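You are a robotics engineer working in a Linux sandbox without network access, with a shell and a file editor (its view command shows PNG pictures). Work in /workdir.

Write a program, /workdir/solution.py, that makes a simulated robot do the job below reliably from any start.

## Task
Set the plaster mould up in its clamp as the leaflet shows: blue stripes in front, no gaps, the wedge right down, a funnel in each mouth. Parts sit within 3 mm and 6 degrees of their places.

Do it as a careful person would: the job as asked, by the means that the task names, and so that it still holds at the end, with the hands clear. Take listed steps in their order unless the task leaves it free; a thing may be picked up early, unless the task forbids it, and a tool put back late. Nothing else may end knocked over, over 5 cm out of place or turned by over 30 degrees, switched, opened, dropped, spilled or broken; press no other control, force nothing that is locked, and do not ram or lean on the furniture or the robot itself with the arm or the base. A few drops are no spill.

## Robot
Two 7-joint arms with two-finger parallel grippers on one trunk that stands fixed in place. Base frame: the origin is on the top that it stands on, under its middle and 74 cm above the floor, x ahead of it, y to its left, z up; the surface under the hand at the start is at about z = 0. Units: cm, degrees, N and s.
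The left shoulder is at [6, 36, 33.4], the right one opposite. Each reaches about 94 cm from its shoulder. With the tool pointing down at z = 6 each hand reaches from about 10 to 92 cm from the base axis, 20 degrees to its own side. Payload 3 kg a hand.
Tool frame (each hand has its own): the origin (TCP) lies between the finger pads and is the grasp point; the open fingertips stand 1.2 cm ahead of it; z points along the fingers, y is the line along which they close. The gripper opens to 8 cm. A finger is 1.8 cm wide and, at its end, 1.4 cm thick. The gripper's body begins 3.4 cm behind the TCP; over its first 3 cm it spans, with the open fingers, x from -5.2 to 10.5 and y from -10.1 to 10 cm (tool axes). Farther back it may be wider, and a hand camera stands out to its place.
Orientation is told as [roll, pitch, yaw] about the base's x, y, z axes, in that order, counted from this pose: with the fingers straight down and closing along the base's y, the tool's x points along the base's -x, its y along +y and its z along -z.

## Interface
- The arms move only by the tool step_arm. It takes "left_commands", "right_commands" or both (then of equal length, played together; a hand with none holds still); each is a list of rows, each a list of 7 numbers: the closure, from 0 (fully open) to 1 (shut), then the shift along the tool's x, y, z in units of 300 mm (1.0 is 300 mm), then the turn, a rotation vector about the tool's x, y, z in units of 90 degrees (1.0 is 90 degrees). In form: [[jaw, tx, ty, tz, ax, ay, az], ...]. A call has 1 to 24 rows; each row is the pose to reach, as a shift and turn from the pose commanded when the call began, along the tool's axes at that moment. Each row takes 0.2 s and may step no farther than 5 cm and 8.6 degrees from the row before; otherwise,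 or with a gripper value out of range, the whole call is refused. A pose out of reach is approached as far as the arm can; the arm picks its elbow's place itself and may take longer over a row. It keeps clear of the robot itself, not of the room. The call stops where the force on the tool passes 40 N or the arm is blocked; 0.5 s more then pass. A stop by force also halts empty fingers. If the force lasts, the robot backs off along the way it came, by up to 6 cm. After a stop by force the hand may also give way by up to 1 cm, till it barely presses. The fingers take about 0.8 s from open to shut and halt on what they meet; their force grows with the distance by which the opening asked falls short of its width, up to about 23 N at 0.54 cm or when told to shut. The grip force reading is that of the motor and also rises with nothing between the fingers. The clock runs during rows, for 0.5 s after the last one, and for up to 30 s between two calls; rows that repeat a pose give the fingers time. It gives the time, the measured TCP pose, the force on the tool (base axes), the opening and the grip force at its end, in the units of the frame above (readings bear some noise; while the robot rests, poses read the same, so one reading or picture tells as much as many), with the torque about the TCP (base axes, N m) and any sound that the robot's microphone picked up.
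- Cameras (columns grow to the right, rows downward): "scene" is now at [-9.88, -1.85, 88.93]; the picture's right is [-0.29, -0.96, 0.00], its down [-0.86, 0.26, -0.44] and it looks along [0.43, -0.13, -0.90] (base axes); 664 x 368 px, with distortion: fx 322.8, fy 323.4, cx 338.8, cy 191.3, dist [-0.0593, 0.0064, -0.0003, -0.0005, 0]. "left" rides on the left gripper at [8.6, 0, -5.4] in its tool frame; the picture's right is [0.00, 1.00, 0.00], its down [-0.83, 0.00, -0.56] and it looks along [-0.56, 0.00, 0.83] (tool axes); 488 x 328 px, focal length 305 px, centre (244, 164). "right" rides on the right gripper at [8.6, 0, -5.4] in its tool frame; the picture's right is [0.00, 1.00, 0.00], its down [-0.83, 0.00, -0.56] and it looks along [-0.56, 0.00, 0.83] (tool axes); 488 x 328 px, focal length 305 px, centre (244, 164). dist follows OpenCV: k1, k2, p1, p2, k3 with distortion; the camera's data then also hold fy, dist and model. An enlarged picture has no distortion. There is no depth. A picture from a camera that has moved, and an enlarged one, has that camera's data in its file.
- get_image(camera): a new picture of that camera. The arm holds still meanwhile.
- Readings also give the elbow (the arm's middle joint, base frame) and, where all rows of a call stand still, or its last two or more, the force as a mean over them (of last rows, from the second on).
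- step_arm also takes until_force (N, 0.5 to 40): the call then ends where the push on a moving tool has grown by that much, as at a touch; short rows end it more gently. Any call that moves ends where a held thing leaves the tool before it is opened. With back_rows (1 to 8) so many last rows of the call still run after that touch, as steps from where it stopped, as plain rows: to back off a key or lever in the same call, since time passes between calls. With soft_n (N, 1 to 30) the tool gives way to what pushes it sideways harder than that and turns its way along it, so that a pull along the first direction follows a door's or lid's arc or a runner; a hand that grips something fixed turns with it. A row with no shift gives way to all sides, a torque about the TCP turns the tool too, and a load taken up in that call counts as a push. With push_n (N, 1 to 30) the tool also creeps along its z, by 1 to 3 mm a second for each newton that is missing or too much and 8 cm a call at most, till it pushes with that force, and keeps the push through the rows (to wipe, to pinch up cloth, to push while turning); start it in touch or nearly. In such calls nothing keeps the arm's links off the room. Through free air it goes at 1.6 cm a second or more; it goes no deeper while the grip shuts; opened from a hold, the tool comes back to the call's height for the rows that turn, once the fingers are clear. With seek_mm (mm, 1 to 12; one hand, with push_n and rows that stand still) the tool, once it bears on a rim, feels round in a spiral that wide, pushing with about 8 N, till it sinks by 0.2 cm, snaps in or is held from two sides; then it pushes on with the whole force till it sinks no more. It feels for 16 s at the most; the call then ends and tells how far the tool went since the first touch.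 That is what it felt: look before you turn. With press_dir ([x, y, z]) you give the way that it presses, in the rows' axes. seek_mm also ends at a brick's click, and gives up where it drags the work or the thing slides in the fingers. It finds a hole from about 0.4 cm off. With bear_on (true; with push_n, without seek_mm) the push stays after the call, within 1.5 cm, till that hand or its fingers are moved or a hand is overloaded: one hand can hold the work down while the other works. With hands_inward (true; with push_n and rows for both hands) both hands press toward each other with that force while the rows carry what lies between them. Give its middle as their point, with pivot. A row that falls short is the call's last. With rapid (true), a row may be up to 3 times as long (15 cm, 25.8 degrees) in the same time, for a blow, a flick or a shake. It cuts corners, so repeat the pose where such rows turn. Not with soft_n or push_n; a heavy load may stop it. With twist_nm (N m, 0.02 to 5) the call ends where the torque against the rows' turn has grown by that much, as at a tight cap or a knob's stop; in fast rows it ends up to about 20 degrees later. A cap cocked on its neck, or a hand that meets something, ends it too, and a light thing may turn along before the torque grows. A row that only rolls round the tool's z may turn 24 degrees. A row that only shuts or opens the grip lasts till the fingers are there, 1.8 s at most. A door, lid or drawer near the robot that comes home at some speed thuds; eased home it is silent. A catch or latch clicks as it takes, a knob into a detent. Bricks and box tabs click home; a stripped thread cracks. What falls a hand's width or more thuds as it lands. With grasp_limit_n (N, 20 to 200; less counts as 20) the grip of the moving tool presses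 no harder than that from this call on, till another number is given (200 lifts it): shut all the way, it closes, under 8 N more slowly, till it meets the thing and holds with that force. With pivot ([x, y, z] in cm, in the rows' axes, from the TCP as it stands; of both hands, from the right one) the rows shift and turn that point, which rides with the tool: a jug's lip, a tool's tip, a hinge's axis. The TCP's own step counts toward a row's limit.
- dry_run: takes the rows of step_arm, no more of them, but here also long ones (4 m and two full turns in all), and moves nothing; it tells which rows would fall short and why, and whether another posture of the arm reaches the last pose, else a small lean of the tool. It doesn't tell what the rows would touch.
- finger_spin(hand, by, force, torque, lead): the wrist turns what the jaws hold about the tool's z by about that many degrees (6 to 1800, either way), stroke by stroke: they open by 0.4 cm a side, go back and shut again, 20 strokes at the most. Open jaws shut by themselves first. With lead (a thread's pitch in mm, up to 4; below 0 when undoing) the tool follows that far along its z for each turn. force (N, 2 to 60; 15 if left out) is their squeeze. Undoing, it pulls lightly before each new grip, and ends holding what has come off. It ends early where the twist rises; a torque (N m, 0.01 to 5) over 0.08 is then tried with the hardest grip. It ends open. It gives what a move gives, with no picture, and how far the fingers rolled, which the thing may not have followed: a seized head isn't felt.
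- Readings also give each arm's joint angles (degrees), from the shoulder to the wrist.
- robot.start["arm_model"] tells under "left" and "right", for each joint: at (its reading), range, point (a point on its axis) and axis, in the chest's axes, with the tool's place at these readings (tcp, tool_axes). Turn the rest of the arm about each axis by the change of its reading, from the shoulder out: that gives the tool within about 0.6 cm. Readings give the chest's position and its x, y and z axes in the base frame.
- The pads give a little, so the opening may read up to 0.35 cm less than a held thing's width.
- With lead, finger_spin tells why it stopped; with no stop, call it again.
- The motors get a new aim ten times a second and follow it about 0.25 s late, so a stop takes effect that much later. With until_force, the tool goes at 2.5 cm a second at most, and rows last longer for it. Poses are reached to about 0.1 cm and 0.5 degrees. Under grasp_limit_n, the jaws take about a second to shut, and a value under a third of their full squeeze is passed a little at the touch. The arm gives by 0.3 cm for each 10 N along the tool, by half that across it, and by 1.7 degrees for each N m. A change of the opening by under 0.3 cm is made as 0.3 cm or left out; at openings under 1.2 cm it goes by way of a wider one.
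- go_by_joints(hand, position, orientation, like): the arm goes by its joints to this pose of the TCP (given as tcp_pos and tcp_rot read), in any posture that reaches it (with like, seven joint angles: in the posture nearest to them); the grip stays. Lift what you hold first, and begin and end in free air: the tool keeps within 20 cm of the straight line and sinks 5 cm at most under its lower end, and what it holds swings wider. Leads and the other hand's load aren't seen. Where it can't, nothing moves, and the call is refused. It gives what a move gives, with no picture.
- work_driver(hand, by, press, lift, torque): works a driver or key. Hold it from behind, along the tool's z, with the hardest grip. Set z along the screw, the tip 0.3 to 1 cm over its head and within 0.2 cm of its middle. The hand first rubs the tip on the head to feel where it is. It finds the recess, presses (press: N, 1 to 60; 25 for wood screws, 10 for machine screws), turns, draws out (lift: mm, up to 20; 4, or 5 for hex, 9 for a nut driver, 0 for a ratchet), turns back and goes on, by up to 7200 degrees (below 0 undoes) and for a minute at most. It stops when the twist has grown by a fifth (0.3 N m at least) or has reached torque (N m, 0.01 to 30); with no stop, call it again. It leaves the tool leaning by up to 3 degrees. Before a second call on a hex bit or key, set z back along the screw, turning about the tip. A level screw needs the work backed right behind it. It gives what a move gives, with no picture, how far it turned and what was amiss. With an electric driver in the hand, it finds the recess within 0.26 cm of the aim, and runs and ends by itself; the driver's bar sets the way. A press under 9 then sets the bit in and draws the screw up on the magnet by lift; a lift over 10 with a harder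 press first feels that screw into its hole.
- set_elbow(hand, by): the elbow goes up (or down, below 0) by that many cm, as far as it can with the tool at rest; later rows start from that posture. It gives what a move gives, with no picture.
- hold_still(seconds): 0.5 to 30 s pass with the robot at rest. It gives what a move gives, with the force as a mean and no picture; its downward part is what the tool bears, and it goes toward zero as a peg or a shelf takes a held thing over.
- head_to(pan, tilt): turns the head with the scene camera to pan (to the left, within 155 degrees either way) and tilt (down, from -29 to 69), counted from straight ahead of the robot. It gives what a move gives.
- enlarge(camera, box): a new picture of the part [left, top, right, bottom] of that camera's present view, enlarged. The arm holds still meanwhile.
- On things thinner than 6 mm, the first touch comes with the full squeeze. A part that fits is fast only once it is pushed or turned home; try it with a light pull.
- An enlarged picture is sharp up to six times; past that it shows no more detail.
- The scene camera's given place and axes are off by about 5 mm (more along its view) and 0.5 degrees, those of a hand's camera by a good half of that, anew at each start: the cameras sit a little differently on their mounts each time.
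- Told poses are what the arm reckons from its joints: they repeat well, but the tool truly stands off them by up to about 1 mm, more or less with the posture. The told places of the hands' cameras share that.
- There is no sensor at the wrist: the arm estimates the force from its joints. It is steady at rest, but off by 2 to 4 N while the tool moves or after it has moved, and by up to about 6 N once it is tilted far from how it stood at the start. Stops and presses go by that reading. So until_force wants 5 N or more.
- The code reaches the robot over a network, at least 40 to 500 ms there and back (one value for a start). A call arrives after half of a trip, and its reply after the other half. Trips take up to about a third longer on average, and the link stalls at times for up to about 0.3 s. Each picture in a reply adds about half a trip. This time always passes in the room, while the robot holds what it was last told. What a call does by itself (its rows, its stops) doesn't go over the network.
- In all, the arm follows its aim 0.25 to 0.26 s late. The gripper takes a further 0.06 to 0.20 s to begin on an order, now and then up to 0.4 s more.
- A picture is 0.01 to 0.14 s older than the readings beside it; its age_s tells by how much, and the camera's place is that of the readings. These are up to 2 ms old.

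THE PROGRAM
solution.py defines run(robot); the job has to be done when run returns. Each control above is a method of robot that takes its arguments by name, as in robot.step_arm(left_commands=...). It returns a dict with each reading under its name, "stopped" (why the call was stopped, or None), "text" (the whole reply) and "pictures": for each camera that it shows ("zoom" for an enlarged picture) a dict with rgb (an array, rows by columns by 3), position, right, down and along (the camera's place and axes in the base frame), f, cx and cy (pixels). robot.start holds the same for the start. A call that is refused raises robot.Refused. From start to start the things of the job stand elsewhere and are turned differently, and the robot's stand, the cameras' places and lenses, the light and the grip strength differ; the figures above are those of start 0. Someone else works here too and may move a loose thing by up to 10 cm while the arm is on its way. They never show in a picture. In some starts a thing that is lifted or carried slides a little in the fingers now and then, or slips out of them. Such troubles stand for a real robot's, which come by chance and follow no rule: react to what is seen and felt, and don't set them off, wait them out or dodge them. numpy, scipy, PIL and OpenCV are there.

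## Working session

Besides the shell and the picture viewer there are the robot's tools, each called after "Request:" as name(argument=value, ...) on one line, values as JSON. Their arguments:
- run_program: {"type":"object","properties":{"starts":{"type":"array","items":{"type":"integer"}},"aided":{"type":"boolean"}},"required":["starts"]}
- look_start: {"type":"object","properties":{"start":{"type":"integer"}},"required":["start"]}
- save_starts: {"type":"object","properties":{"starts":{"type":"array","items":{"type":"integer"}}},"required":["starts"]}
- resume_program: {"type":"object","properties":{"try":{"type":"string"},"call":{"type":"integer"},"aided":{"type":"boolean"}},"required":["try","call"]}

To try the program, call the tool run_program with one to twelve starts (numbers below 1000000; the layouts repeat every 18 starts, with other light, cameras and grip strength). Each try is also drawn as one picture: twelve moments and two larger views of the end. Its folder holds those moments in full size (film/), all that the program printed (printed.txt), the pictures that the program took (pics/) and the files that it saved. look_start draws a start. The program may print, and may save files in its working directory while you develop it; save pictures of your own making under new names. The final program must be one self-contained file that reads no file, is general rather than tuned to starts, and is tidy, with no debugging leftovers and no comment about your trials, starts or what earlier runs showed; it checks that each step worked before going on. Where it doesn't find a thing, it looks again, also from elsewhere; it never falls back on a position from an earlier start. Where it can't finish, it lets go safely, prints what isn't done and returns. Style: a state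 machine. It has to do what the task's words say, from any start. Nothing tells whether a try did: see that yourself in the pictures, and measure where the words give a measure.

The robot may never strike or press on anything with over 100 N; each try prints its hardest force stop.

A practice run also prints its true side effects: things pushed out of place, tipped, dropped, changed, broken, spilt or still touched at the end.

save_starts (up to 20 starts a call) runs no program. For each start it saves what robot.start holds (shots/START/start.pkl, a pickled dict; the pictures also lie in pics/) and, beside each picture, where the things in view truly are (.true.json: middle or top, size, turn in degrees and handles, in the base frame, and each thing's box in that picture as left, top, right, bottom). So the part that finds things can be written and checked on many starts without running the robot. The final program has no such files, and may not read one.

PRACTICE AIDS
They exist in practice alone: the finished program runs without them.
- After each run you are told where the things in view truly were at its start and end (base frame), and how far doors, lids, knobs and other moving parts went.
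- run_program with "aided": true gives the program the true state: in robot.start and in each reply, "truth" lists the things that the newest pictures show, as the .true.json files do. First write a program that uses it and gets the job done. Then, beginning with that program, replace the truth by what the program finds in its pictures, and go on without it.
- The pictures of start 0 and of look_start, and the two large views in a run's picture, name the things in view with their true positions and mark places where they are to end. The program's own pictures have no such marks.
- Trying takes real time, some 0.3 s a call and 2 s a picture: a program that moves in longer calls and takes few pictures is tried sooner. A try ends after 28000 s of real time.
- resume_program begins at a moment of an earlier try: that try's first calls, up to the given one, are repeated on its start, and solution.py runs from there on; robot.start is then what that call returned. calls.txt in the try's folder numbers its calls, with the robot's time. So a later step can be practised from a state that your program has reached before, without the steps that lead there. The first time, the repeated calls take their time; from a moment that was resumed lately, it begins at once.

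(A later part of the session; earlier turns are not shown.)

View /workdir/runs/003_start10/film.png

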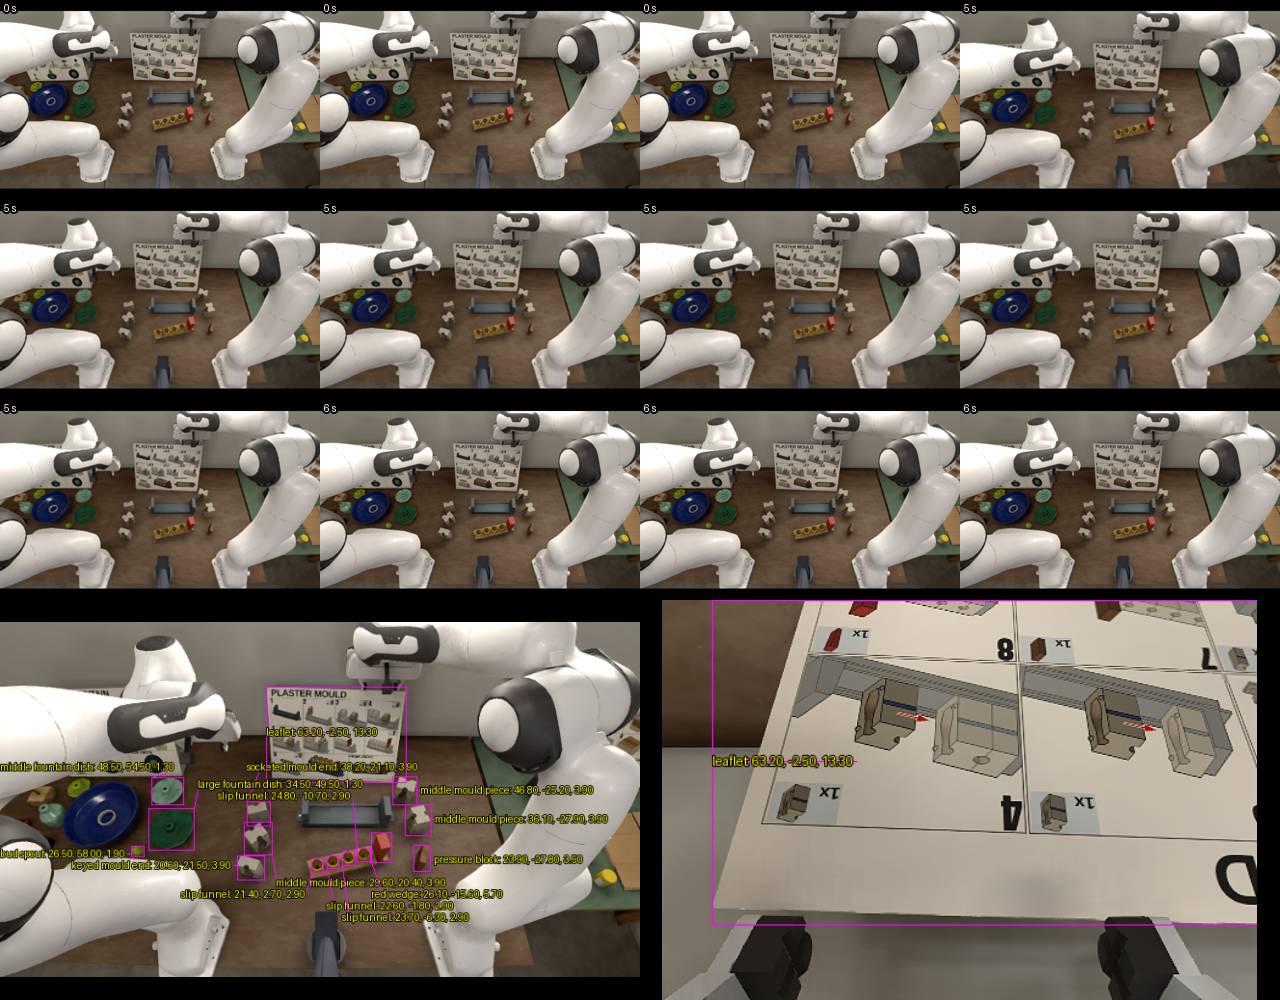

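```bash
cd /workdir; python3 -c "
import cv2,numpy as np
r=lambda i:cv2.resize(cv2.imread(f'runs/003_start10/pics/00{i}_zoom.png'),None,fx=1.4,fy=1.4,interpolation=cv2.INTER_CUBIC)
cv2.imwrite('v/a.png',np.vstack([np.hstack([r(1),r(2)]),np.hstack([r(3),r(4)])]))
cv2.imwrite('v/b.png',np.vstack([np.hstack([r(5),r(6)]),np.hstack([r(7),r(8)])]))
"
```

```text
(no output)
```

View /workdir/v/a.png

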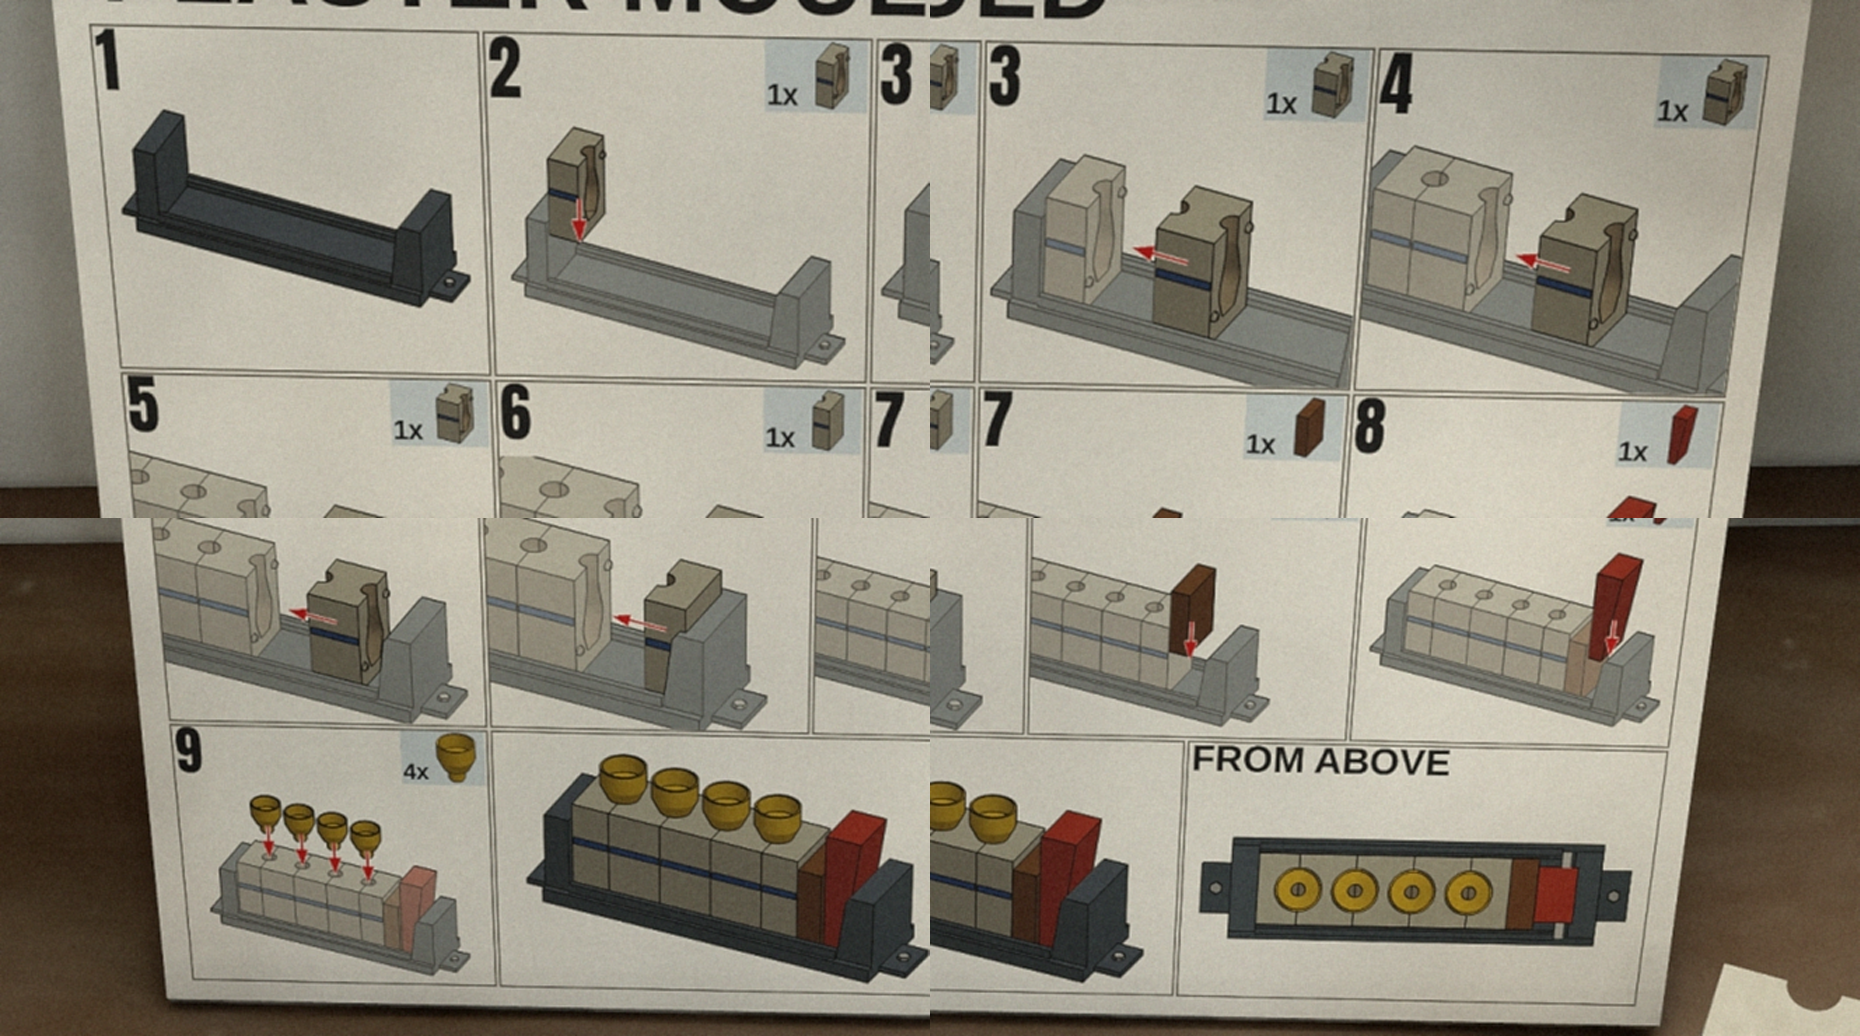

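View /workdir/v/b.png

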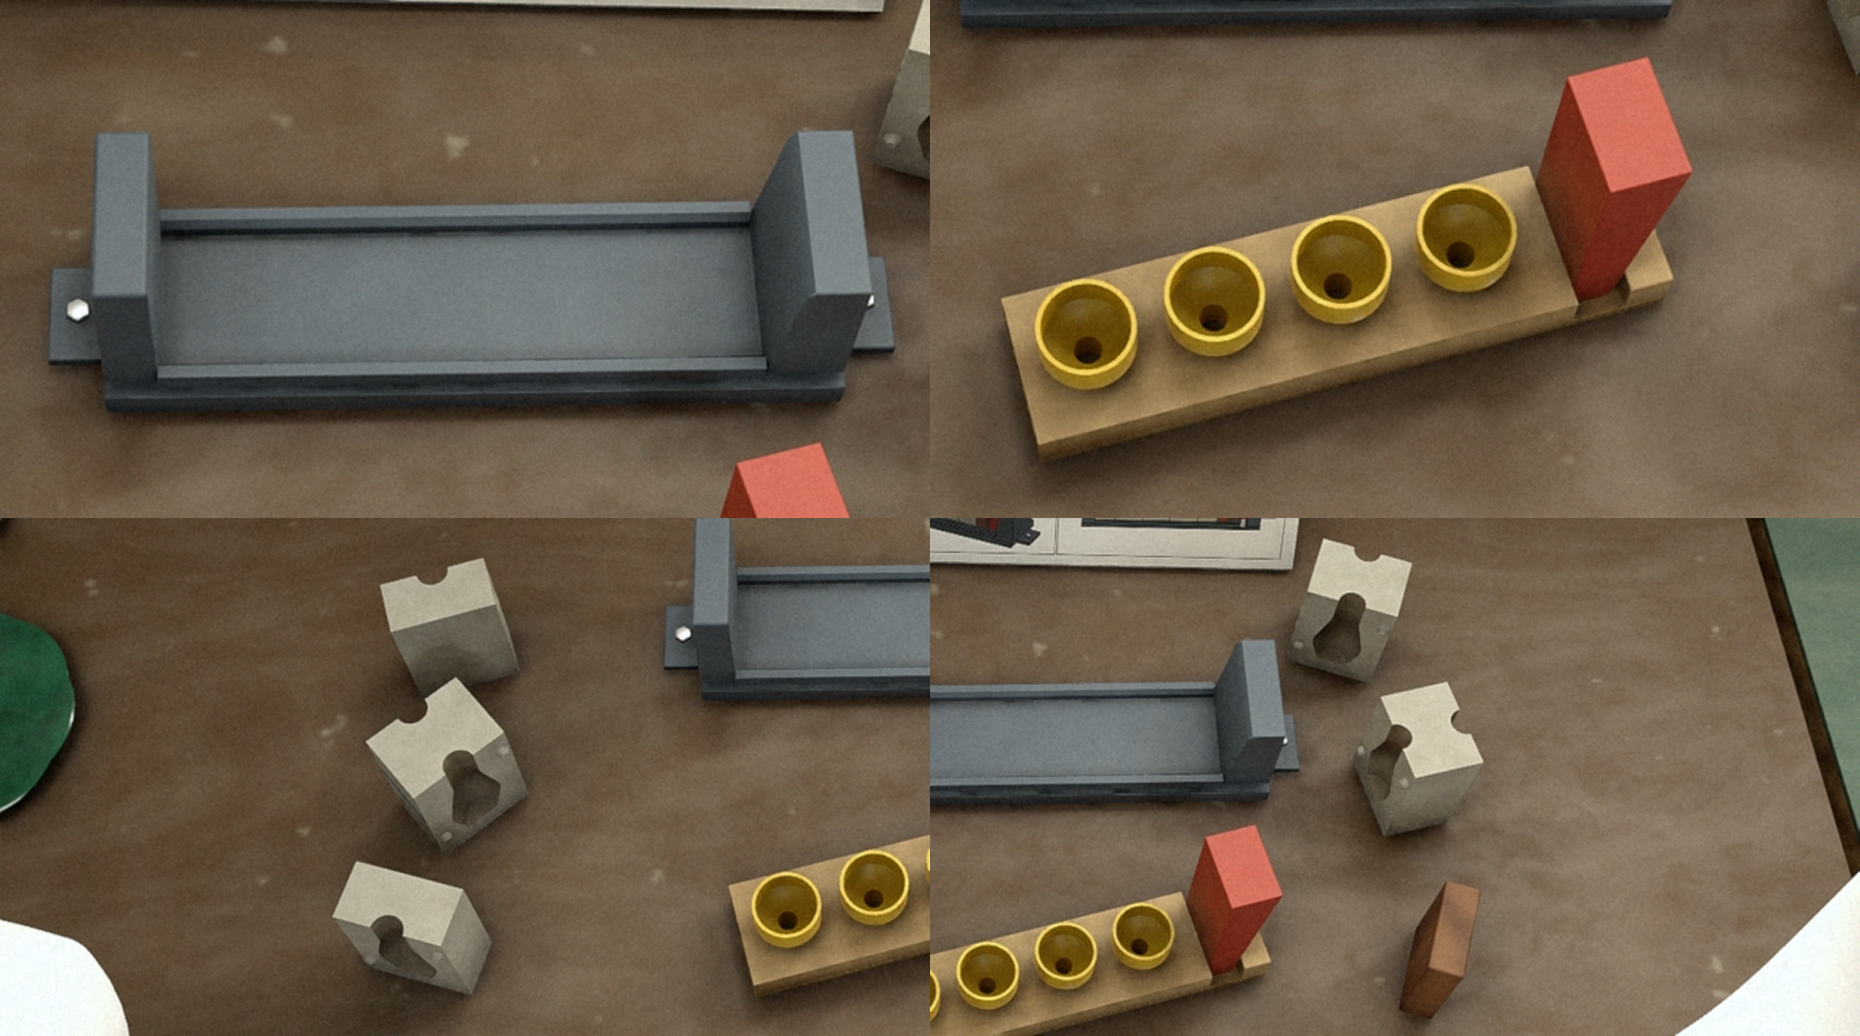

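```bash
cd /workdir; mkdir -p dev
cat > dev/xlib.py <<'E'
import numpy as np, pickle
from scipy.spatial.transform import Rotation as Rot
R0=np.diag([-1.,1,-1])
def Rrpy(r): return Rot.from_euler('xyz',r,degrees=True).as_matrix()@R0
class X:
    def __init__(s,robot):
        s.r=robot; s.last=robot.start; s.jaw={'left':0,'right':0}; s.log=[]
    def pose(s,h): return np.array(s.last[h+'_tcp_pos']),Rrpy(s.last[h+'_tcp_rot'])
    def step(s,h,rows,**k):
        s.last=s.r.step_arm(**{h+'_commands':[[float(v) for v in r] for r in rows]},**k)
        if s.last['stopped']: print('STOP',s.last['stopped'])
        return s.last
    def move(s,h,p,R=None,step=4.0,**k):
        for it in range(4):
            p0,Rc=s.pose(h)
            if R is None: R=Rc
            d=Rc.T@(np.array(p,float)-p0); w=Rot.from_matrix(Rc.T@R).as_rotvec(degrees=True)
            n=max(1,int(np.ceil(max(np.linalg.norm(d)/step,np.linalg.norm(w)/8.3))))
            rows=[[s.jaw[h],*(d*(i+1)/n/30),*(w*(i+1)/n/90)] for i in range(min(n,24))]
            r=s.step(h,rows,**k)
            if n<=24 or r['stopped']: return r
    def grip(s,h,w,**k):
        s.jaw[h]=1-w/8
        return s.step(h,[[s.jaw[h],0,0,0,0,0,0]]*2,**k)
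    def pic(s,cam,box=None,tag=''):
        r=s.r.enlarge(camera=cam,box=box) if box else s.r.get_image(camera=cam)
        p=dict(list(r['pictures'].values())[0]); p['cam']=cam; p['tag']=tag; p['truth']=r.get('truth')
        p['read']={k:v for k,v in s.last.items() if k not in('pictures','truth','text')}
        s.log.append(p); return p
    def save(s,n='log.pkl'): pickle.dump(s.log,open(n,'wb'))
    def brief(s,h):
        l=s.last; return f"{l['clock']} {l[h+'_tcp_pos']} {l[h+'_tcp_rot']} F{l[h+'_force']} T{l[h+'_wrist_torque']} w{l[h+'_gripper_width']} g{l[h+'_grasp_force']} q{l[h+'_joint angles']}"
E
cat dev/xlib.py > solution.py; cat >> solution.py <<'E'
def run(robot):
    x=X(robot); h='right'
    x.move('left',[30,55,40]); print(x.brief('left'))
    x.move(h,[45,-15,35],Rrpy([0,0,0])); print(x.brief(h))
    c=np.array([36.5,-2.5,2])
    def view(t,yaw,dist,pitch=0,zoom=False,tag=''):
        R=Rrpy([0,0,yaw])@Rot.from_euler('y',pitch,degrees=True).as_matrix()
        cam=np.array(t)-dist*R@np.array([-.56,0,.83])
        p=cam-R@np.array([8.6,0,-5.4])
        x.move(h,p,R); print(tag,x.brief(h))
        x.pic(h,tag=tag)
        if zoom:
            for b in ([0,82,244,246],[244,82,488,246]): x.pic(h,b,tag=tag+'z')
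    view(c,0,30,zoom=True,tag='front')
    view(c,45,30,tag='y45')
    view(c,90,30,tag='y90')
    view(c+[0,10,0],90,22,tag='y90near')
    x.pic(h,[122,82,366,246])
    view(c,0,32,tag='front2')
    view(c,-45,30,tag='y-45')
    view(c,-90,30,tag='y-90')
    view(c+[0,-10,0],-90,22,tag='y-90near')
    x.pic(h,[122,82,366,246])
    view(c+[0,-10,2],0,22,pitch=-15,tag='rightpost')
    x.pic(h,[122,82,366,246])
    view(c+[0,10,2],0,22,pitch=-15,tag='leftpost')
    x.pic(h,[122,82,366,246])
    x.move(h,[30,-55,40],Rrpy([0,0,0])); print(x.brief(h))
    x.pic('scene')
    x.save()
E
```

```text
(no output)
```

Request:
run_program(starts=[10], aided=true)

```text
start 10: the program ran to its end; ended at 35 s after 30 calls; force stops 0; side effects: none; picture: runs/004_start10/film.png
truly, at the start (base frame, cm): keyed mould end middle [20.6, 21.5, 3.9], turned 164.0 degrees; middle mould piece middle [36.1, -27.9, 3.9], turned 103.0 degrees; middle mould piece middle [29.6, 20.4, 3.9], turned -140.0 degrees; middle mould piece middle [46.8, -25.2, 3.9], turned 160.0 degrees; socketed mould end middle [38.2, 21.1, 3.9], turned -163.0 degrees; pressure block middle [23.9, -27.8, 3.5], turned -109.0 degrees; red wedge middle [26.1, -15.6, 5.7], turned -76.0 degrees; slip funnel middle [21.4, 2.7, 2.9], turned -76.0 degrees; slip funnel middle [22.6, -1.8, 2.9], turned -76.0 degrees; slip funnel middle [23.7, -6.3, 2.9], turned -76.0 degrees; slip funnel middle [24.8, -10.7, 2.9], turned -76.0 degrees; leaflet middle [63.2, -2.5, 13.3], turned -92.0 degrees; large fountain dish middle [34.5, 49.5, 1.3], turned -90.0 degrees; middle fountain dish middle [48.5, 54.5, 1.3], turned -90.0 degrees; bud spout middle [26.5, 58.0, 1.9], turned 90.0 degrees
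truly, at the end (base frame, cm): keyed mould end middle [20.6, 21.5, 3.9], turned 164.0 degrees; middle mould piece middle [36.1, -27.9, 3.9], turned 103.0 degrees; middle mould piece middle [29.6, 20.4, 3.9], turned -140.0 degrees; middle mould piece middle [46.8, -25.2, 3.9], turned 160.0 degrees; socketed mould end middle [38.2, 21.1, 3.9], turned -163.0 degrees; pressure block middle [23.9, -27.8, 3.5], turned -109.0 degrees; red wedge middle [26.1, -15.6, 5.7], turned -76.0 degrees; slip funnel middle [21.4, 2.7, 2.9], turned -76.0 degrees; slip funnel middle [22.6, -1.8, 2.9], turned -76.0 degrees; slip funnel middle [23.7, -6.3, 2.9], turned -76.0 degrees; slip funnel middle [24.8, -10.7, 2.9], turned -76.0 degrees; bud spout middle [26.5, 58.0, 1.9], turned 90.0 degrees; large fountain dish middle [34.5, 49.5, 1.3], turned -90.0 degrees; clay packet middle [28.0, -69.3, 1.9], turned -86.0 degrees; shipping label middle [43.5, -75.8, 7.5], turned -90.0 degrees; fountain basin middle [38.0, 72.0, 2.5], turned -90.0 degrees
2.4 [29.93, 55.01, 39.99] [-0.1, 0.0, 0.0] F[2.5, -1.9, -1.4] T[0.31, 0.36, -0.19] w7.99 g0.1 q[-13.3, -50.1, -19.2, 149.0, -14.7, 79.8, -23.2]
4.4 [44.98, -15.03, 35.02] [0.0, -0.3, -0.2] F[-1.8, 1.1, -0.2] T[-0.05, -0.16, 0.11] w7.99 g0.1 q[18.9, -19.3, 8.8, 136.4, 3.1, 62.5, 26.0]
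front 6.6 [28.21, -2.59, 21.6] [-0.1, 0.3, 0.1] F[0.6, -0.6, -0.1] T[-0.04, 0.2, -0.07] w7.99 g0.1 q[30.4, -16.0, 27.0, 153.5, 11.2, 41.7, 47.9]
y45 9.1 [30.71, -8.26, 21.49] [0.1, -0.2, 45.3] F[0.1, -0.1, 0.3] T[-0.13, 0.05, -0.06] w7.99 g0.1 q[34.7, -20.4, 14.6, 159.1, 7.9, 40.8, -2.7]
y90 11.2 [36.54, -10.73, 21.49] [0.4, 0.0, 89.9] F[-2.7, 0.0, -1.2] T[0.02, -0.21, 0.04] w7.99 g0.1 q[36.6, -15.2, 3.1, 154.6, 1.6, 40.8, -51.6]
y90near 12.9 [36.52, 3.77, 14.82] [-0.3, 0.1, 89.7] F[-2.1, -2.6, -1.3] T[0.31, -0.21, -0.02] w7.99 g0.1 q[41.9, 9.8, 10.4, 137.3, -3.8, 33.1, -34.4]
front2 16.2 [27.22, -2.55, 23.14] [0.1, 0.0, 0.1] F[-0.9, 0.3, 0.1] T[0.01, 0.02, 0.07] w7.99 g0.0 q[44.7, -17.9, 13.4, 154.0, 6.1, 43.6, 52.9]
y-45 18.3 [30.64, 3.35, 21.48] [-0.4, -0.2, -44.8] F[-0.5, -1.3, 1.0] T[0.15, 0.07, 0.06] w7.99 g0.0 q[37.7, -4.1, 20.3, 142.2, 2.0, 42.0, 101.4]
y-90 22.6 [36.53, 5.65, 21.54] [0.0, 0.1, -90.1] F[0.1, -0.6, -1.5] T[0.01, 0.02, -0.02] w7.99 g0.0 q[-44.1, -54.2, 89.6, 127.7, 60.2, 69.3, 103.7]
y-90near 24.4 [36.5, -8.77, 14.84] [0.0, 0.2, -89.9] F[0.0, 1.6, 1.8] T[-0.11, 0.02, 0.0] w7.99 g0.1 q[-41.5, -51.8, 89.5, 148.8, 67.6, 58.3, 85.8]
rightpost 27.9 [29.59, -12.44, 15.46] [-0.1, -15.2, 0.2] F[-0.5, -1.6, 0.3] T[0.11, 0.07, 0.05] w7.99 g0.0 q[-10.1, -47.3, 81.3, 168.3, 68.8, 35.0, 6.7]
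leftpost 29.9 [29.69, 7.5, 15.43] [-0.2, -15.1, -0.3] F[-0.3, -0.4, 0.3] T[-0.02, -0.02, 0.12] w7.99 g0.0 q[-31.5, -47.5, 100.9, 138.4, 55.2, 39.8, 29.7]
34.5 [30.1, -55.1, 39.69] [0.6, -0.2, 0.3] F[-2.3, 0.8, 0.0] T[-0.01, -0.16, 0.06] w7.99 g0.1 q[-35.2, -46.6, -2.8, 149.7, -1.5, 77.1, -37.0]
```

Request:
save_starts(starts=[18,22,34,26,40,58])

```text
shots/18: start.pkl, pics/000_scene.true.json, pics/000_right.true.json, pics/000_left.true.json
shots/22: start.pkl, pics/000_scene.true.json, pics/000_right.true.json, pics/000_left.true.json
shots/34: start.pkl, pics/000_scene.true.json, pics/000_right.true.json, pics/000_left.true.json
shots/26: start.pkl, pics/000_scene.true.json, pics/000_right.true.json, pics/000_left.true.json
shots/40: start.pkl, pics/000_scene.true.json, pics/000_right.true.json, pics/000_left.true.json
shots/58: start.pkl, pics/000_scene.true.json, pics/000_right.true.json, pics/000_left.true.json
```

```bash
cd /workdir; ls runs/004_start10 runs/004_start10/pics | head -20; python3 - <<'E'
import json,pickle
for s in (4,22,40,58,16,34):
    d=pickle.load(open(f'shots/{s}/start.pkl','rb'))
    print(s,d['right_tcp_pos'],d['head pan, tilt'],[(t['name'][:5],t['centre'],t['yaw']) for t in json.load(open(f'shots/{s}/pics/000_scene.true.json'))['things']][:5])
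for s in list(range(18))+[18,22,34,26,40,58]:
    d=pickle.load(open(f'shots/{s}/start.pkl','rb'))
    print(s,[(c,p['f'],p['rgb'].shape[:2],'dist' in p) for c,p in d['pictures'].items()])
import cv2,numpy as np
L=pickle.load(open('runs/004_start10/log.pkl','rb'))
ims=[p['rgb'][:,:,::-1] for p in L[:16]]
cv2.imwrite('v/a.png',np.vstack([np.hstack(ims[i:i+4]) for i in range(0,16,4)]))
print(len(L))
E
```

```text
runs/004_start10:
calls.txt
film
film.png
log.pkl
pics
printed.txt
solution.py

runs/004_start10/pics:
000_left.json
000_left.png
000_right.json
000_right.png
000_scene.json
000_scene.png
005_right.json
005_right.png
006_zoom.json
006_zoom.png
4 [6.92, -78.01, 33.09] [-62.1, 58.2] [('keyed', [45.1, -41.5, 3.9], 177.0), ('middl', [20.3, -74.4, 3.9], 15.0), ('middl', [12.6, -15.5, 3.9], 25.0), ('middl', [10.9, -52.0, 3.9], 116.0), ('socke', [50.1, -31.9, 3.9], -169.0)]
22 [6.89, -77.95, 33.09] [-64.6, 68.8] [('keyed', [45.1, -41.5, 3.9], 177.0), ('middl', [20.3, -74.4, 3.9], 15.0), ('middl', [12.6, -15.5, 3.9], 25.0), ('middl', [10.9, -52.0, 3.9], 116.0), ('socke', [50.1, -31.9, 3.9], -169.0)]
40 [41.51, -47.2, 37.67] [-57.3, 63.8] [('keyed', [45.1, -41.5, 3.9], 177.0), ('middl', [12.6, -15.5, 3.9], 25.0), ('socke', [50.1, -31.9, 3.9], -169.0), ('red w', [38.5, -71.3, 0.8], -126.0), ('slip ', [22.9, -29.7, 2.9], -76.0)]
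58 [6.89, -77.97, 30.53] [-65.9, 55.5] [('keyed', [45.1, -41.5, 3.9], 177.0), ('middl', [20.3, -74.4, 3.9], 15.0), ('middl', [12.6, -15.5, 3.9], 25.0), ('middl', [10.9, -52.0, 3.9], 116.0), ('socke', [50.1, -31.9, 3.9], -169.0)]
16 [63.57, -20.19, 34.45] [-13.7, 61.2] [('keyed', [48.9, 21.2, 3.9], 131.0), ('middl', [28.3, -40.7, 3.9], -132.0), ('middl', [24.9, 15.3, 3.9], 175.0), ('middl', [48.4, -27.7, 3.9], 56.0), ('socke', [49.5, 10.9, 3.9], -20.0)]
34 [55.95, -16.78, 31.26] [-2.3, 63.6] [('keyed', [48.9, 21.2, 3.9], 131.0), ('middl', [28.3, -40.7, 3.9], -132.0), ('middl', [24.9, 15.3, 3.9], 175.0), ('middl', [48.4, -27.7, 3.9], 56.0), ('socke', [49.5, 10.9, 3.9], -20.0)]
0 [('scene', 322.8, (368, 664), True), ('right', 304.6, (328, 488), False), ('left', 304.6, (328, 488), False)]
1 [('scene', 308.0, (368, 664), True), ('right', 304.6, (328, 488), False), ('left', 304.6, (328, 488), False)]
2 [('scene', 266.8, (368, 664), True), ('right', 304.6, (328, 488), False), ('left', 304.6, (328, 488), False)]
3 [('scene', 280.6, (368, 664), True), ('right', 304.6, (328, 488), False), ('left', 304.6, (328, 488), False)]
4 [('scene', 276.3, (368, 664), True), ('right', 304.6, (328, 488), False), ('left', 304.6, (328, 488), False)]
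5 [('scene', 284.5, (368, 664), True), ('right', 304.6, (328, 488), False), ('left', 304.6, (328, 488), False)]
6 [('scene', 277.2, (368, 664), True), ('right', 304.6, (328, 488), False), ('left', 304.6, (328, 488), False)]
7 [('scene', 263.5, (368, 664), True), ('right', 304.6, (328, 488), False), ('left', 304.6, (328, 488), False)]
8 [('scene', 303.6, (368, 664), True), ('right', 304.6, (328, 488), False), ('left', 304.6, (328, 488), False)]
9 [('scene', 329.5, (368, 664), True), ('right', 304.6, (328, 488), False), ('left', 304.6, (328, 488), False)]
10 [('scene', 326.2, (368, 664), True), ('right', 304.6, (328, 488), False), ('left', 304.6, (328, 488), False)]
11 [('scene', 328.3, (368, 664), True), ('right', 304.6, (328, 488), False), ('left', 304.6, (328, 488), False)]
12 [('scene', 297.3, (368, 664), True), ('right', 304.6, (328, 488), False), ('left', 304.6, (328, 488), False)]
13 [('scene', 333.0, (368, 664), True), ('right', 304.6, (328, 488), False), ('left', 304.6, (328, 488), False)]
14 [('scene', 314.7, (368, 664), True), ('right', 304.6, (328, 488), False), ('left', 304.6, (328, 488), False)]
15 [('scene', 289.8, (368, 664), True), ('right', 304.6, (328, 488), False), ('left', 304.6, (328, 488), False)]
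16 [('scene', 279.2, (368, 664), True), ('right', 304.6, (328, 488), False), ('left', 304.6, (328, 488), False)]
17 [('scene', 340.1, (368, 664), True), ('right', 304.6, (328, 488), False), ('left', 304.6, (328, 488), False)]
18 [('scene', 274.5, (368, 664), True), ('right', 304.6, (328, 488), False), ('left', 304.6, (328, 488), False)]
22 [('scene', 275.6, (368, 664), True), ('right', 304.6, (328, 488), False), ('left', 304.6, (328, 488), False)]
34 [('scene', 278.3, (368, 664), True), ('right', 304.6, (328, 488), False), ('left', 304.6, (328, 488), False)]
26 [('scene', 292.4, (368, 664), True), ('right', 304.6, (328, 488), False), ('left', 304.6, (328, 488), False)]
40 [('scene', 274.5, (368, 664), True), ('right', 304.6, (328, 488), False), ('left', 304.6, (328, 488), False)]
58 [('scene', 271.2, (368, 664), True), ('right', 304.6, (328, 488), False), ('left', 304.6, (328, 488), False)]
17
```

View /workdir/v/a.png

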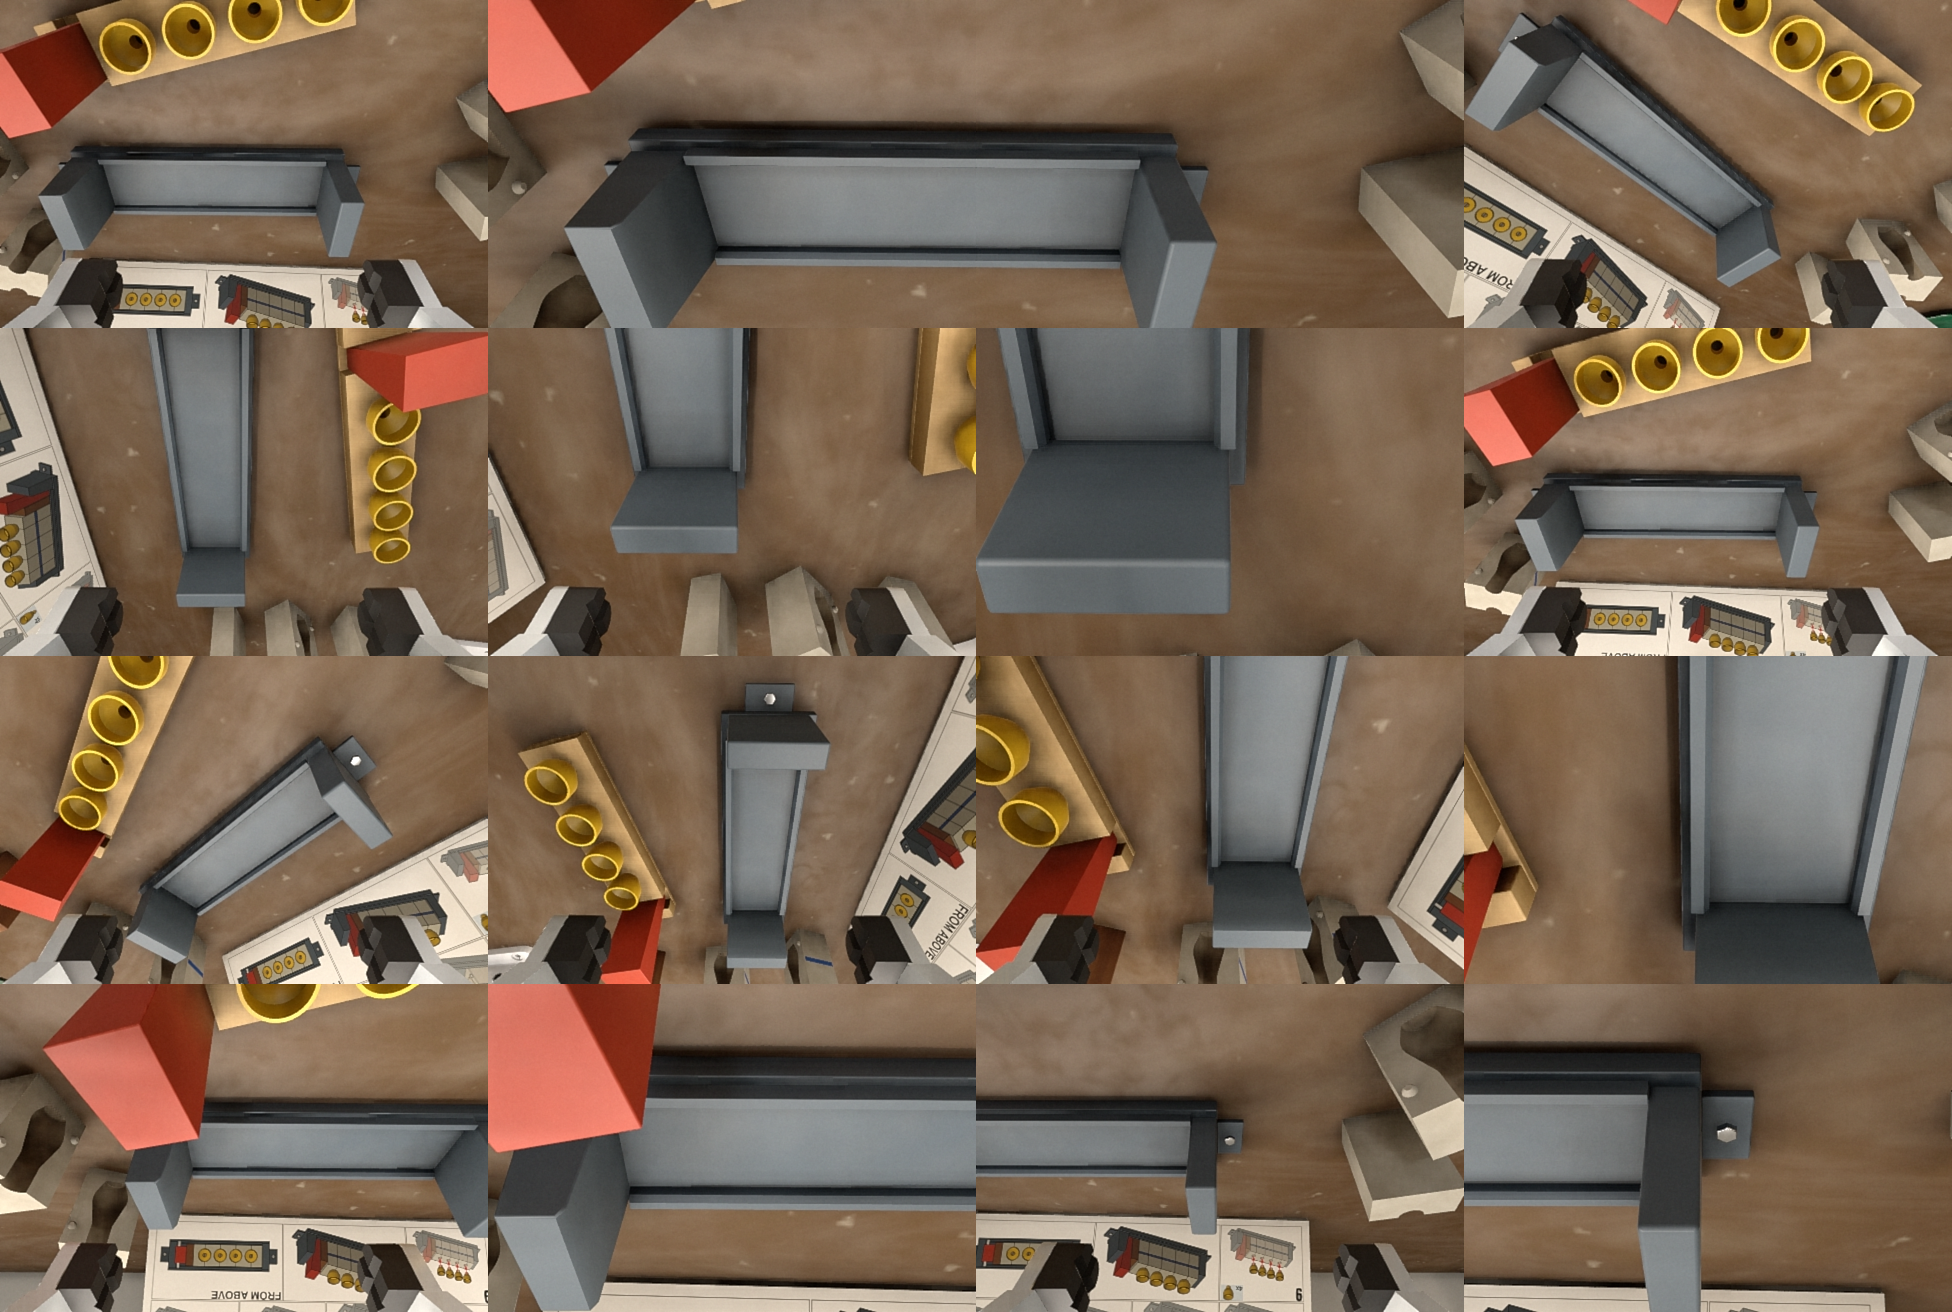

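```bash
cd /workdir; cat dev/xlib.py > solution.py; cat >> solution.py <<'E'
def run(robot):
    x=X(robot); h='right'
    x.move('left',[30,55,40])
    x.move(h,[45,-15,35],Rrpy([0,0,0]))
    def view(t,yaw,dist,pitch=0,zoom=2,tag='',h='right'):
        R=Rrpy([0,0,yaw])@Rot.from_euler('y',pitch,degrees=True).as_matrix()
        cam=np.array(t)-dist*R@np.array([-.56,0,.83])
        p=cam-R@np.array([8.6,0,-5.4])
        x.move(h,p,R); print(tag,x.brief(h))
        x.pic(h,[244-244/zoom,164-164/zoom,244+244/zoom,164+164/zoom],tag=tag)
    view([38.2,9.0,1.5],90,24,zoom=3.5,tag='leftend')
    view([38.2,-13.0,1.5],-60,24,zoom=3,tag='rightend')
    view([38.2,-13.0,3.5],-10,26,zoom=2.2,tag='rightend2')
    x.move(h,[40,-20,26],Rrpy([0,0,0]))
    view([46.8,-25.2,4],20,25,zoom=2.2,tag='mid')
    view([46.8,-25.2,4],-40,25,zoom=2.2,tag='mid')
    view([46.8,-25.2,4],70,25,zoom=2.2,tag='mid')
    view([36.1,-27.9,4],100,25,zoom=2.2,tag='mid2')
    view([36.1,-27.9,4],160,25,zoom=2.2,tag='mid2')
    view([26.1,-15.6,6],160,28,zoom=1.8,tag='wedge')
    view([26.1,-15.6,6],100,28,zoom=1.8,tag='wedge')
    view([23.9,-27.8,3.5],160,26,zoom=2.2,tag='block')
    x.move(h,[40,-20,28],Rrpy([0,0,90]))
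    x.move(h,[30,-55,40],Rrpy([0,0,0]))
    h='left'
    x.move(h,[35,20,32],Rrpy([0,0,0]))
    view([21.4,2.7,3],-90,22,zoom=3,tag='funnel',h=h)
    view([21.4,2.7,3],-160,24,pitch=-20,zoom=3,tag='funnel',h=h)
    x.move(h,[35,20,32],Rrpy([0,0,-90]))
    view([20.6,21.5,4],-20,25,zoom=2.2,tag='keyed',h=h)
    view([20.6,21.5,4],-70,25,zoom=2.2,tag='keyed',h=h)
    view([38.2,21.1,4],-150,25,zoom=2.2,tag='sock',h=h)
    view([38.2,21.1,4],-100,25,zoom=2.2,tag='sock',h=h)
    # look at the right gripper with the left camera
    x.move(h,[40,25,35],Rrpy([0,0,-90]))
    x.move('right',[40,-15,24],Rrpy([0,0,0]))
    view([40,-15,30],-90,42,pitch=-50,zoom=1.3,tag='hand',h=h)
    x.move('right',[40,-15,24],Rrpy([0,0,90]))
    x.pic(h,[244-244/1.3,164-164/1.3,244+244/1.3,164+164/1.3],tag='hand90')
    x.pic(h,[244-244/3,164-164/3-30,244+244/3,164+164/3-30],tag='hand90')
    x.save()
E
```

```text
(no output)
```

Request:
run_program(starts=[10])

```text
start 10: the program ran to its end; ended at 69 s after 48 calls; force stops 0; side effects: none; picture: runs/006_start10/film.png
truly, at the start (base frame, cm): keyed mould end middle [20.6, 21.5, 3.9], turned 164.0 degrees; middle mould piece middle [36.1, -27.9, 3.9], turned 103.0 degrees; middle mould piece middle [29.6, 20.4, 3.9], turned -140.0 degrees; middle mould piece middle [46.8, -25.2, 3.9], turned 160.0 degrees; socketed mould end middle [38.2, 21.1, 3.9], turned -163.0 degrees; pressure block middle [23.9, -27.8, 3.5], turned -109.0 degrees; red wedge middle [26.1, -15.6, 5.7], turned -76.0 degrees; slip funnel middle [21.4, 2.7, 2.9], turned -76.0 degrees; slip funnel middle [22.6, -1.8, 2.9], turned -76.0 degrees; slip funnel middle [23.7, -6.3, 2.9], turned -76.0 degrees; slip funnel middle [24.8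, -10.7, 2.9], turned -76.0 degrees; leaflet middle [63.2, -2.5, 13.3], turned -92.0 degrees; large fountain dish middle [34.5, 49.5, 1.3], turned -90.0 degrees; middle fountain dish middle [48.5, 54.5, 1.3], turned -90.0 degrees; bud spout middle [26.5, 58.0, 1.9], turned 90.0 degrees
truly, at the end (base frame, cm): keyed mould end middle [20.6, 21.5, 3.9], turned 164.0 degrees; middle mould piece middle [36.1, -27.9, 3.9], turned 103.0 degrees; middle mould piece middle [29.6, 20.4, 3.9], turned -140.0 degrees; middle mould piece middle [46.8, -25.2, 3.9], turned 160.0 degrees; socketed mould end middle [38.2, 21.1, 3.9], turned -163.0 degrees; pressure block middle [23.9, -27.8, 3.5], turned -109.0 degrees; red wedge middle [26.1, -15.6, 5.7], turned -76.0 degrees; slip funnel middle [21.4, 2.7, 2.9], turned -76.0 degrees; slip funnel middle [22.6, -1.8, 2.9], turned -76.0 degrees; slip funnel middle [23.7, -6.3, 2.9], turned -76.0 degrees; slip funnel middle [24.8, -10.7, 2.9], turned -76.0 degrees; funnel stand middle [23.7, -6.3, 1.1], turned -76.0 degrees; leaflet middle [63.2, -2.5, 13.3], turned -92.0 degrees
60.4] F[-1.0, 0.4, -0.3] T[-0.1, -0.03, 0.03] w7.99 g0.1 q[30.8, -6.0, 12.1, 155.8, 3.3, 29.9, 100.3]
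rightend2 14.0 [32.31, -11.94, 19.65] [0.3, -0.1, -9.9] F[-0.5, -0.6, -0.4] T[0.11, 0.11, 0.03] w7.99 g0.0 q[39.3, -20.0, 3.4, 162.8, 2.0, 36.9, 50.8]
mid 16.9 [41.71, -27.01, 19.4] [0.0, 0.2, 20.1] F[-1.7, -0.7, 0.9] T[0.07, -0.08, 0.08] w7.99 g0.1 q[30.4, -17.9, -17.8, 160.4, -9.0, 37.3, 0.5]
mid 19.4 [42.63, -21.71, 19.26] [-0.1, 0.0, -40.1] F[-1.8, -2.2, 0.7] T[0.09, -0.09, 0.07] w7.99 g0.1 q[25.1, -12.6, -4.1, 156.2, -1.5, 36.5, 62.5]
mid 23.1 [44.98, -30.26, 19.34] [0.0, -0.2, 70.1] F[-0.8, 1.4, -1.3] T[-0.15, 0.03, -0.04] w7.99 g0.1 q[34.2, -14.1, -27.4, 156.1, -10.5, 36.9, -54.1]
mid2 24.7 [36.98, -33.19, 19.38] [-0.3, 0.2, 100.0] F[-0.4, 0.0, 0.9] T[-0.03, 0.03, 0.05] w7.99 g0.0 q[31.0, -32.4, -31.7, 169.7, -25.6, 41.2, -76.8]
mid2 27.2 [41.26, -29.82, 19.34] [0.3, -0.2, 160.2] F[-2.6, -1.9, -0.1] T[0.17, -0.23, 0.06] w7.99 g0.1 q[51.1, -25.3, -45.8, 161.0, -28.0, 41.2, -130.0]
wedge 29.0 [32.76, -17.93, 23.91] [0.0, 0.2, 159.7] F[-0.4, -0.8, 0.2] T[0.04, 0.05, 0.03] w7.99 g0.1 q[58.0, -36.5, -26.7, 165.0, -20.6, 50.2, -110.3]
wedge 31.5 [27.34, -22.62, 23.8] [-0.1, -0.5, 99.7] F[-0.8, 0.0, 1.2] T[0.02, -0.05, 0.05] w7.99 g0.1 q[68.0, -65.0, -43.7, 174.0, -41.7, 68.9, -36.3]
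block 33.4 [28.48, -26.4, 21.59] [0.2, -0.2, 131.9] F[-0.3, 1.3, 0.7] T[-0.24, 0.04, 0.1] w7.99 g0.1 q[74.5, -84.6, -62.7, 173.7, -62.0, 87.6, -63.0]
funnel 44.0 [21.51, 6.35, 15.88] [0.3, 0.2, -90.0] F[0.2, -1.0, 1.5] T[0.19, 0.04, 0.15] w7.99 g0.0 q[40.9, -18.3, 25.4, 167.3, 14.8, 30.2, -37.7]
funnel 46.6 [30.36, 6.01, 14.97] [0.3, -20.4, -160.1] F[4.1, -0.1, 2.0] T[0.04, 0.46, -0.06] w7.99 g0.2 q[48.1, -2.8, -2.5, 152.1, 27.8, 42.7, -137.0]
keyed 51.7 [23.27, 21.96, 24.35] [0.1, 0.1, -47.6] F[1.7, -1.7, -0.4] T[0.13, 0.34, -0.03] w7.99 g0.1 q[-16.1, -98.8, 58.0, 173.8, 58.8, 102.1, -58.3]
keyed 52.8 [23.26, 21.95, 24.35] [0.0, 0.1, -48.2] F[2.0, -1.2, 0.0] T[0.08, 0.36, -0.06] w7.99 g0.1 q[-16.0, -98.6, 57.9, 173.8, 58.8, 102.0, -58.9]
sock 56.4 [42.82, 23.87, 19.26] [-0.4, -0.1, -150.2] F[2.6, -1.7, 1.0] T[0.11, 0.4, 0.1] w7.99 g0.1 q[-50.8, -39.2, 73.7, 153.3, 49.7, 52.4, -167.6]
sock 58.7 [39.12, 26.46, 19.3] [0.1, 0.0, -99.5] F[1.2, 0.0, 1.4] T[0.09, 0.26, -0.12] w7.99 g0.0 q[-47.6, -52.5, 70.9, 159.9, 58.9, 61.0, -125.3]
hand 65.5 [40.04, 17.13, 37.6] [-0.4, -50.2, -89.8] F[1.0, 0.5, 1.3] T[0.08, 0.55, -0.15] w7.99 g0.0 q[-38.5, -46.4, 37.8, 151.4, 74.0, 92.4, -117.6]
```

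```bash
cd /workdir; cat > dev/sheet.py <<'E'
import pickle,sys,cv2,numpy as np
def sheet(ims,cols=4,out='v/a.png',size=None):
    size=size or ims[0].shape[1::-1]
    ims=[cv2.resize(i,size,interpolation=cv2.INTER_AREA if i.shape[1]>size[0] else cv2.INTER_CUBIC) for i in ims]
    while len(ims)%cols: ims.append(np.zeros_like(ims[0]))
    cv2.imwrite(out,np.vstack([np.hstack(ims[i:i+cols]) for i in range(0,len(ims),cols)]))
if __name__=='__main__':
    L=pickle.load(open(sys.argv[1],'rb'))
    idx=eval(sys.argv[2]) if len(sys.argv)>2 else range(len(L))
    ims=[]
    for i in idx:
        im=L[i]['rgb'][:,:,::-1].copy(); cv2.putText(im,f"{i} {L[i].get('tag','')}",(5,18),0,.6,(0,255,0),1); ims.append(im)
    sheet(ims,int(sys.argv[3]) if len(sys.argv)>3 else 4,size=eval(sys.argv[4]) if len(sys.argv)>4 else None)
E
python3 dev/sheet.py runs/006_start10/log.pkl
```

```text
(no output)
```

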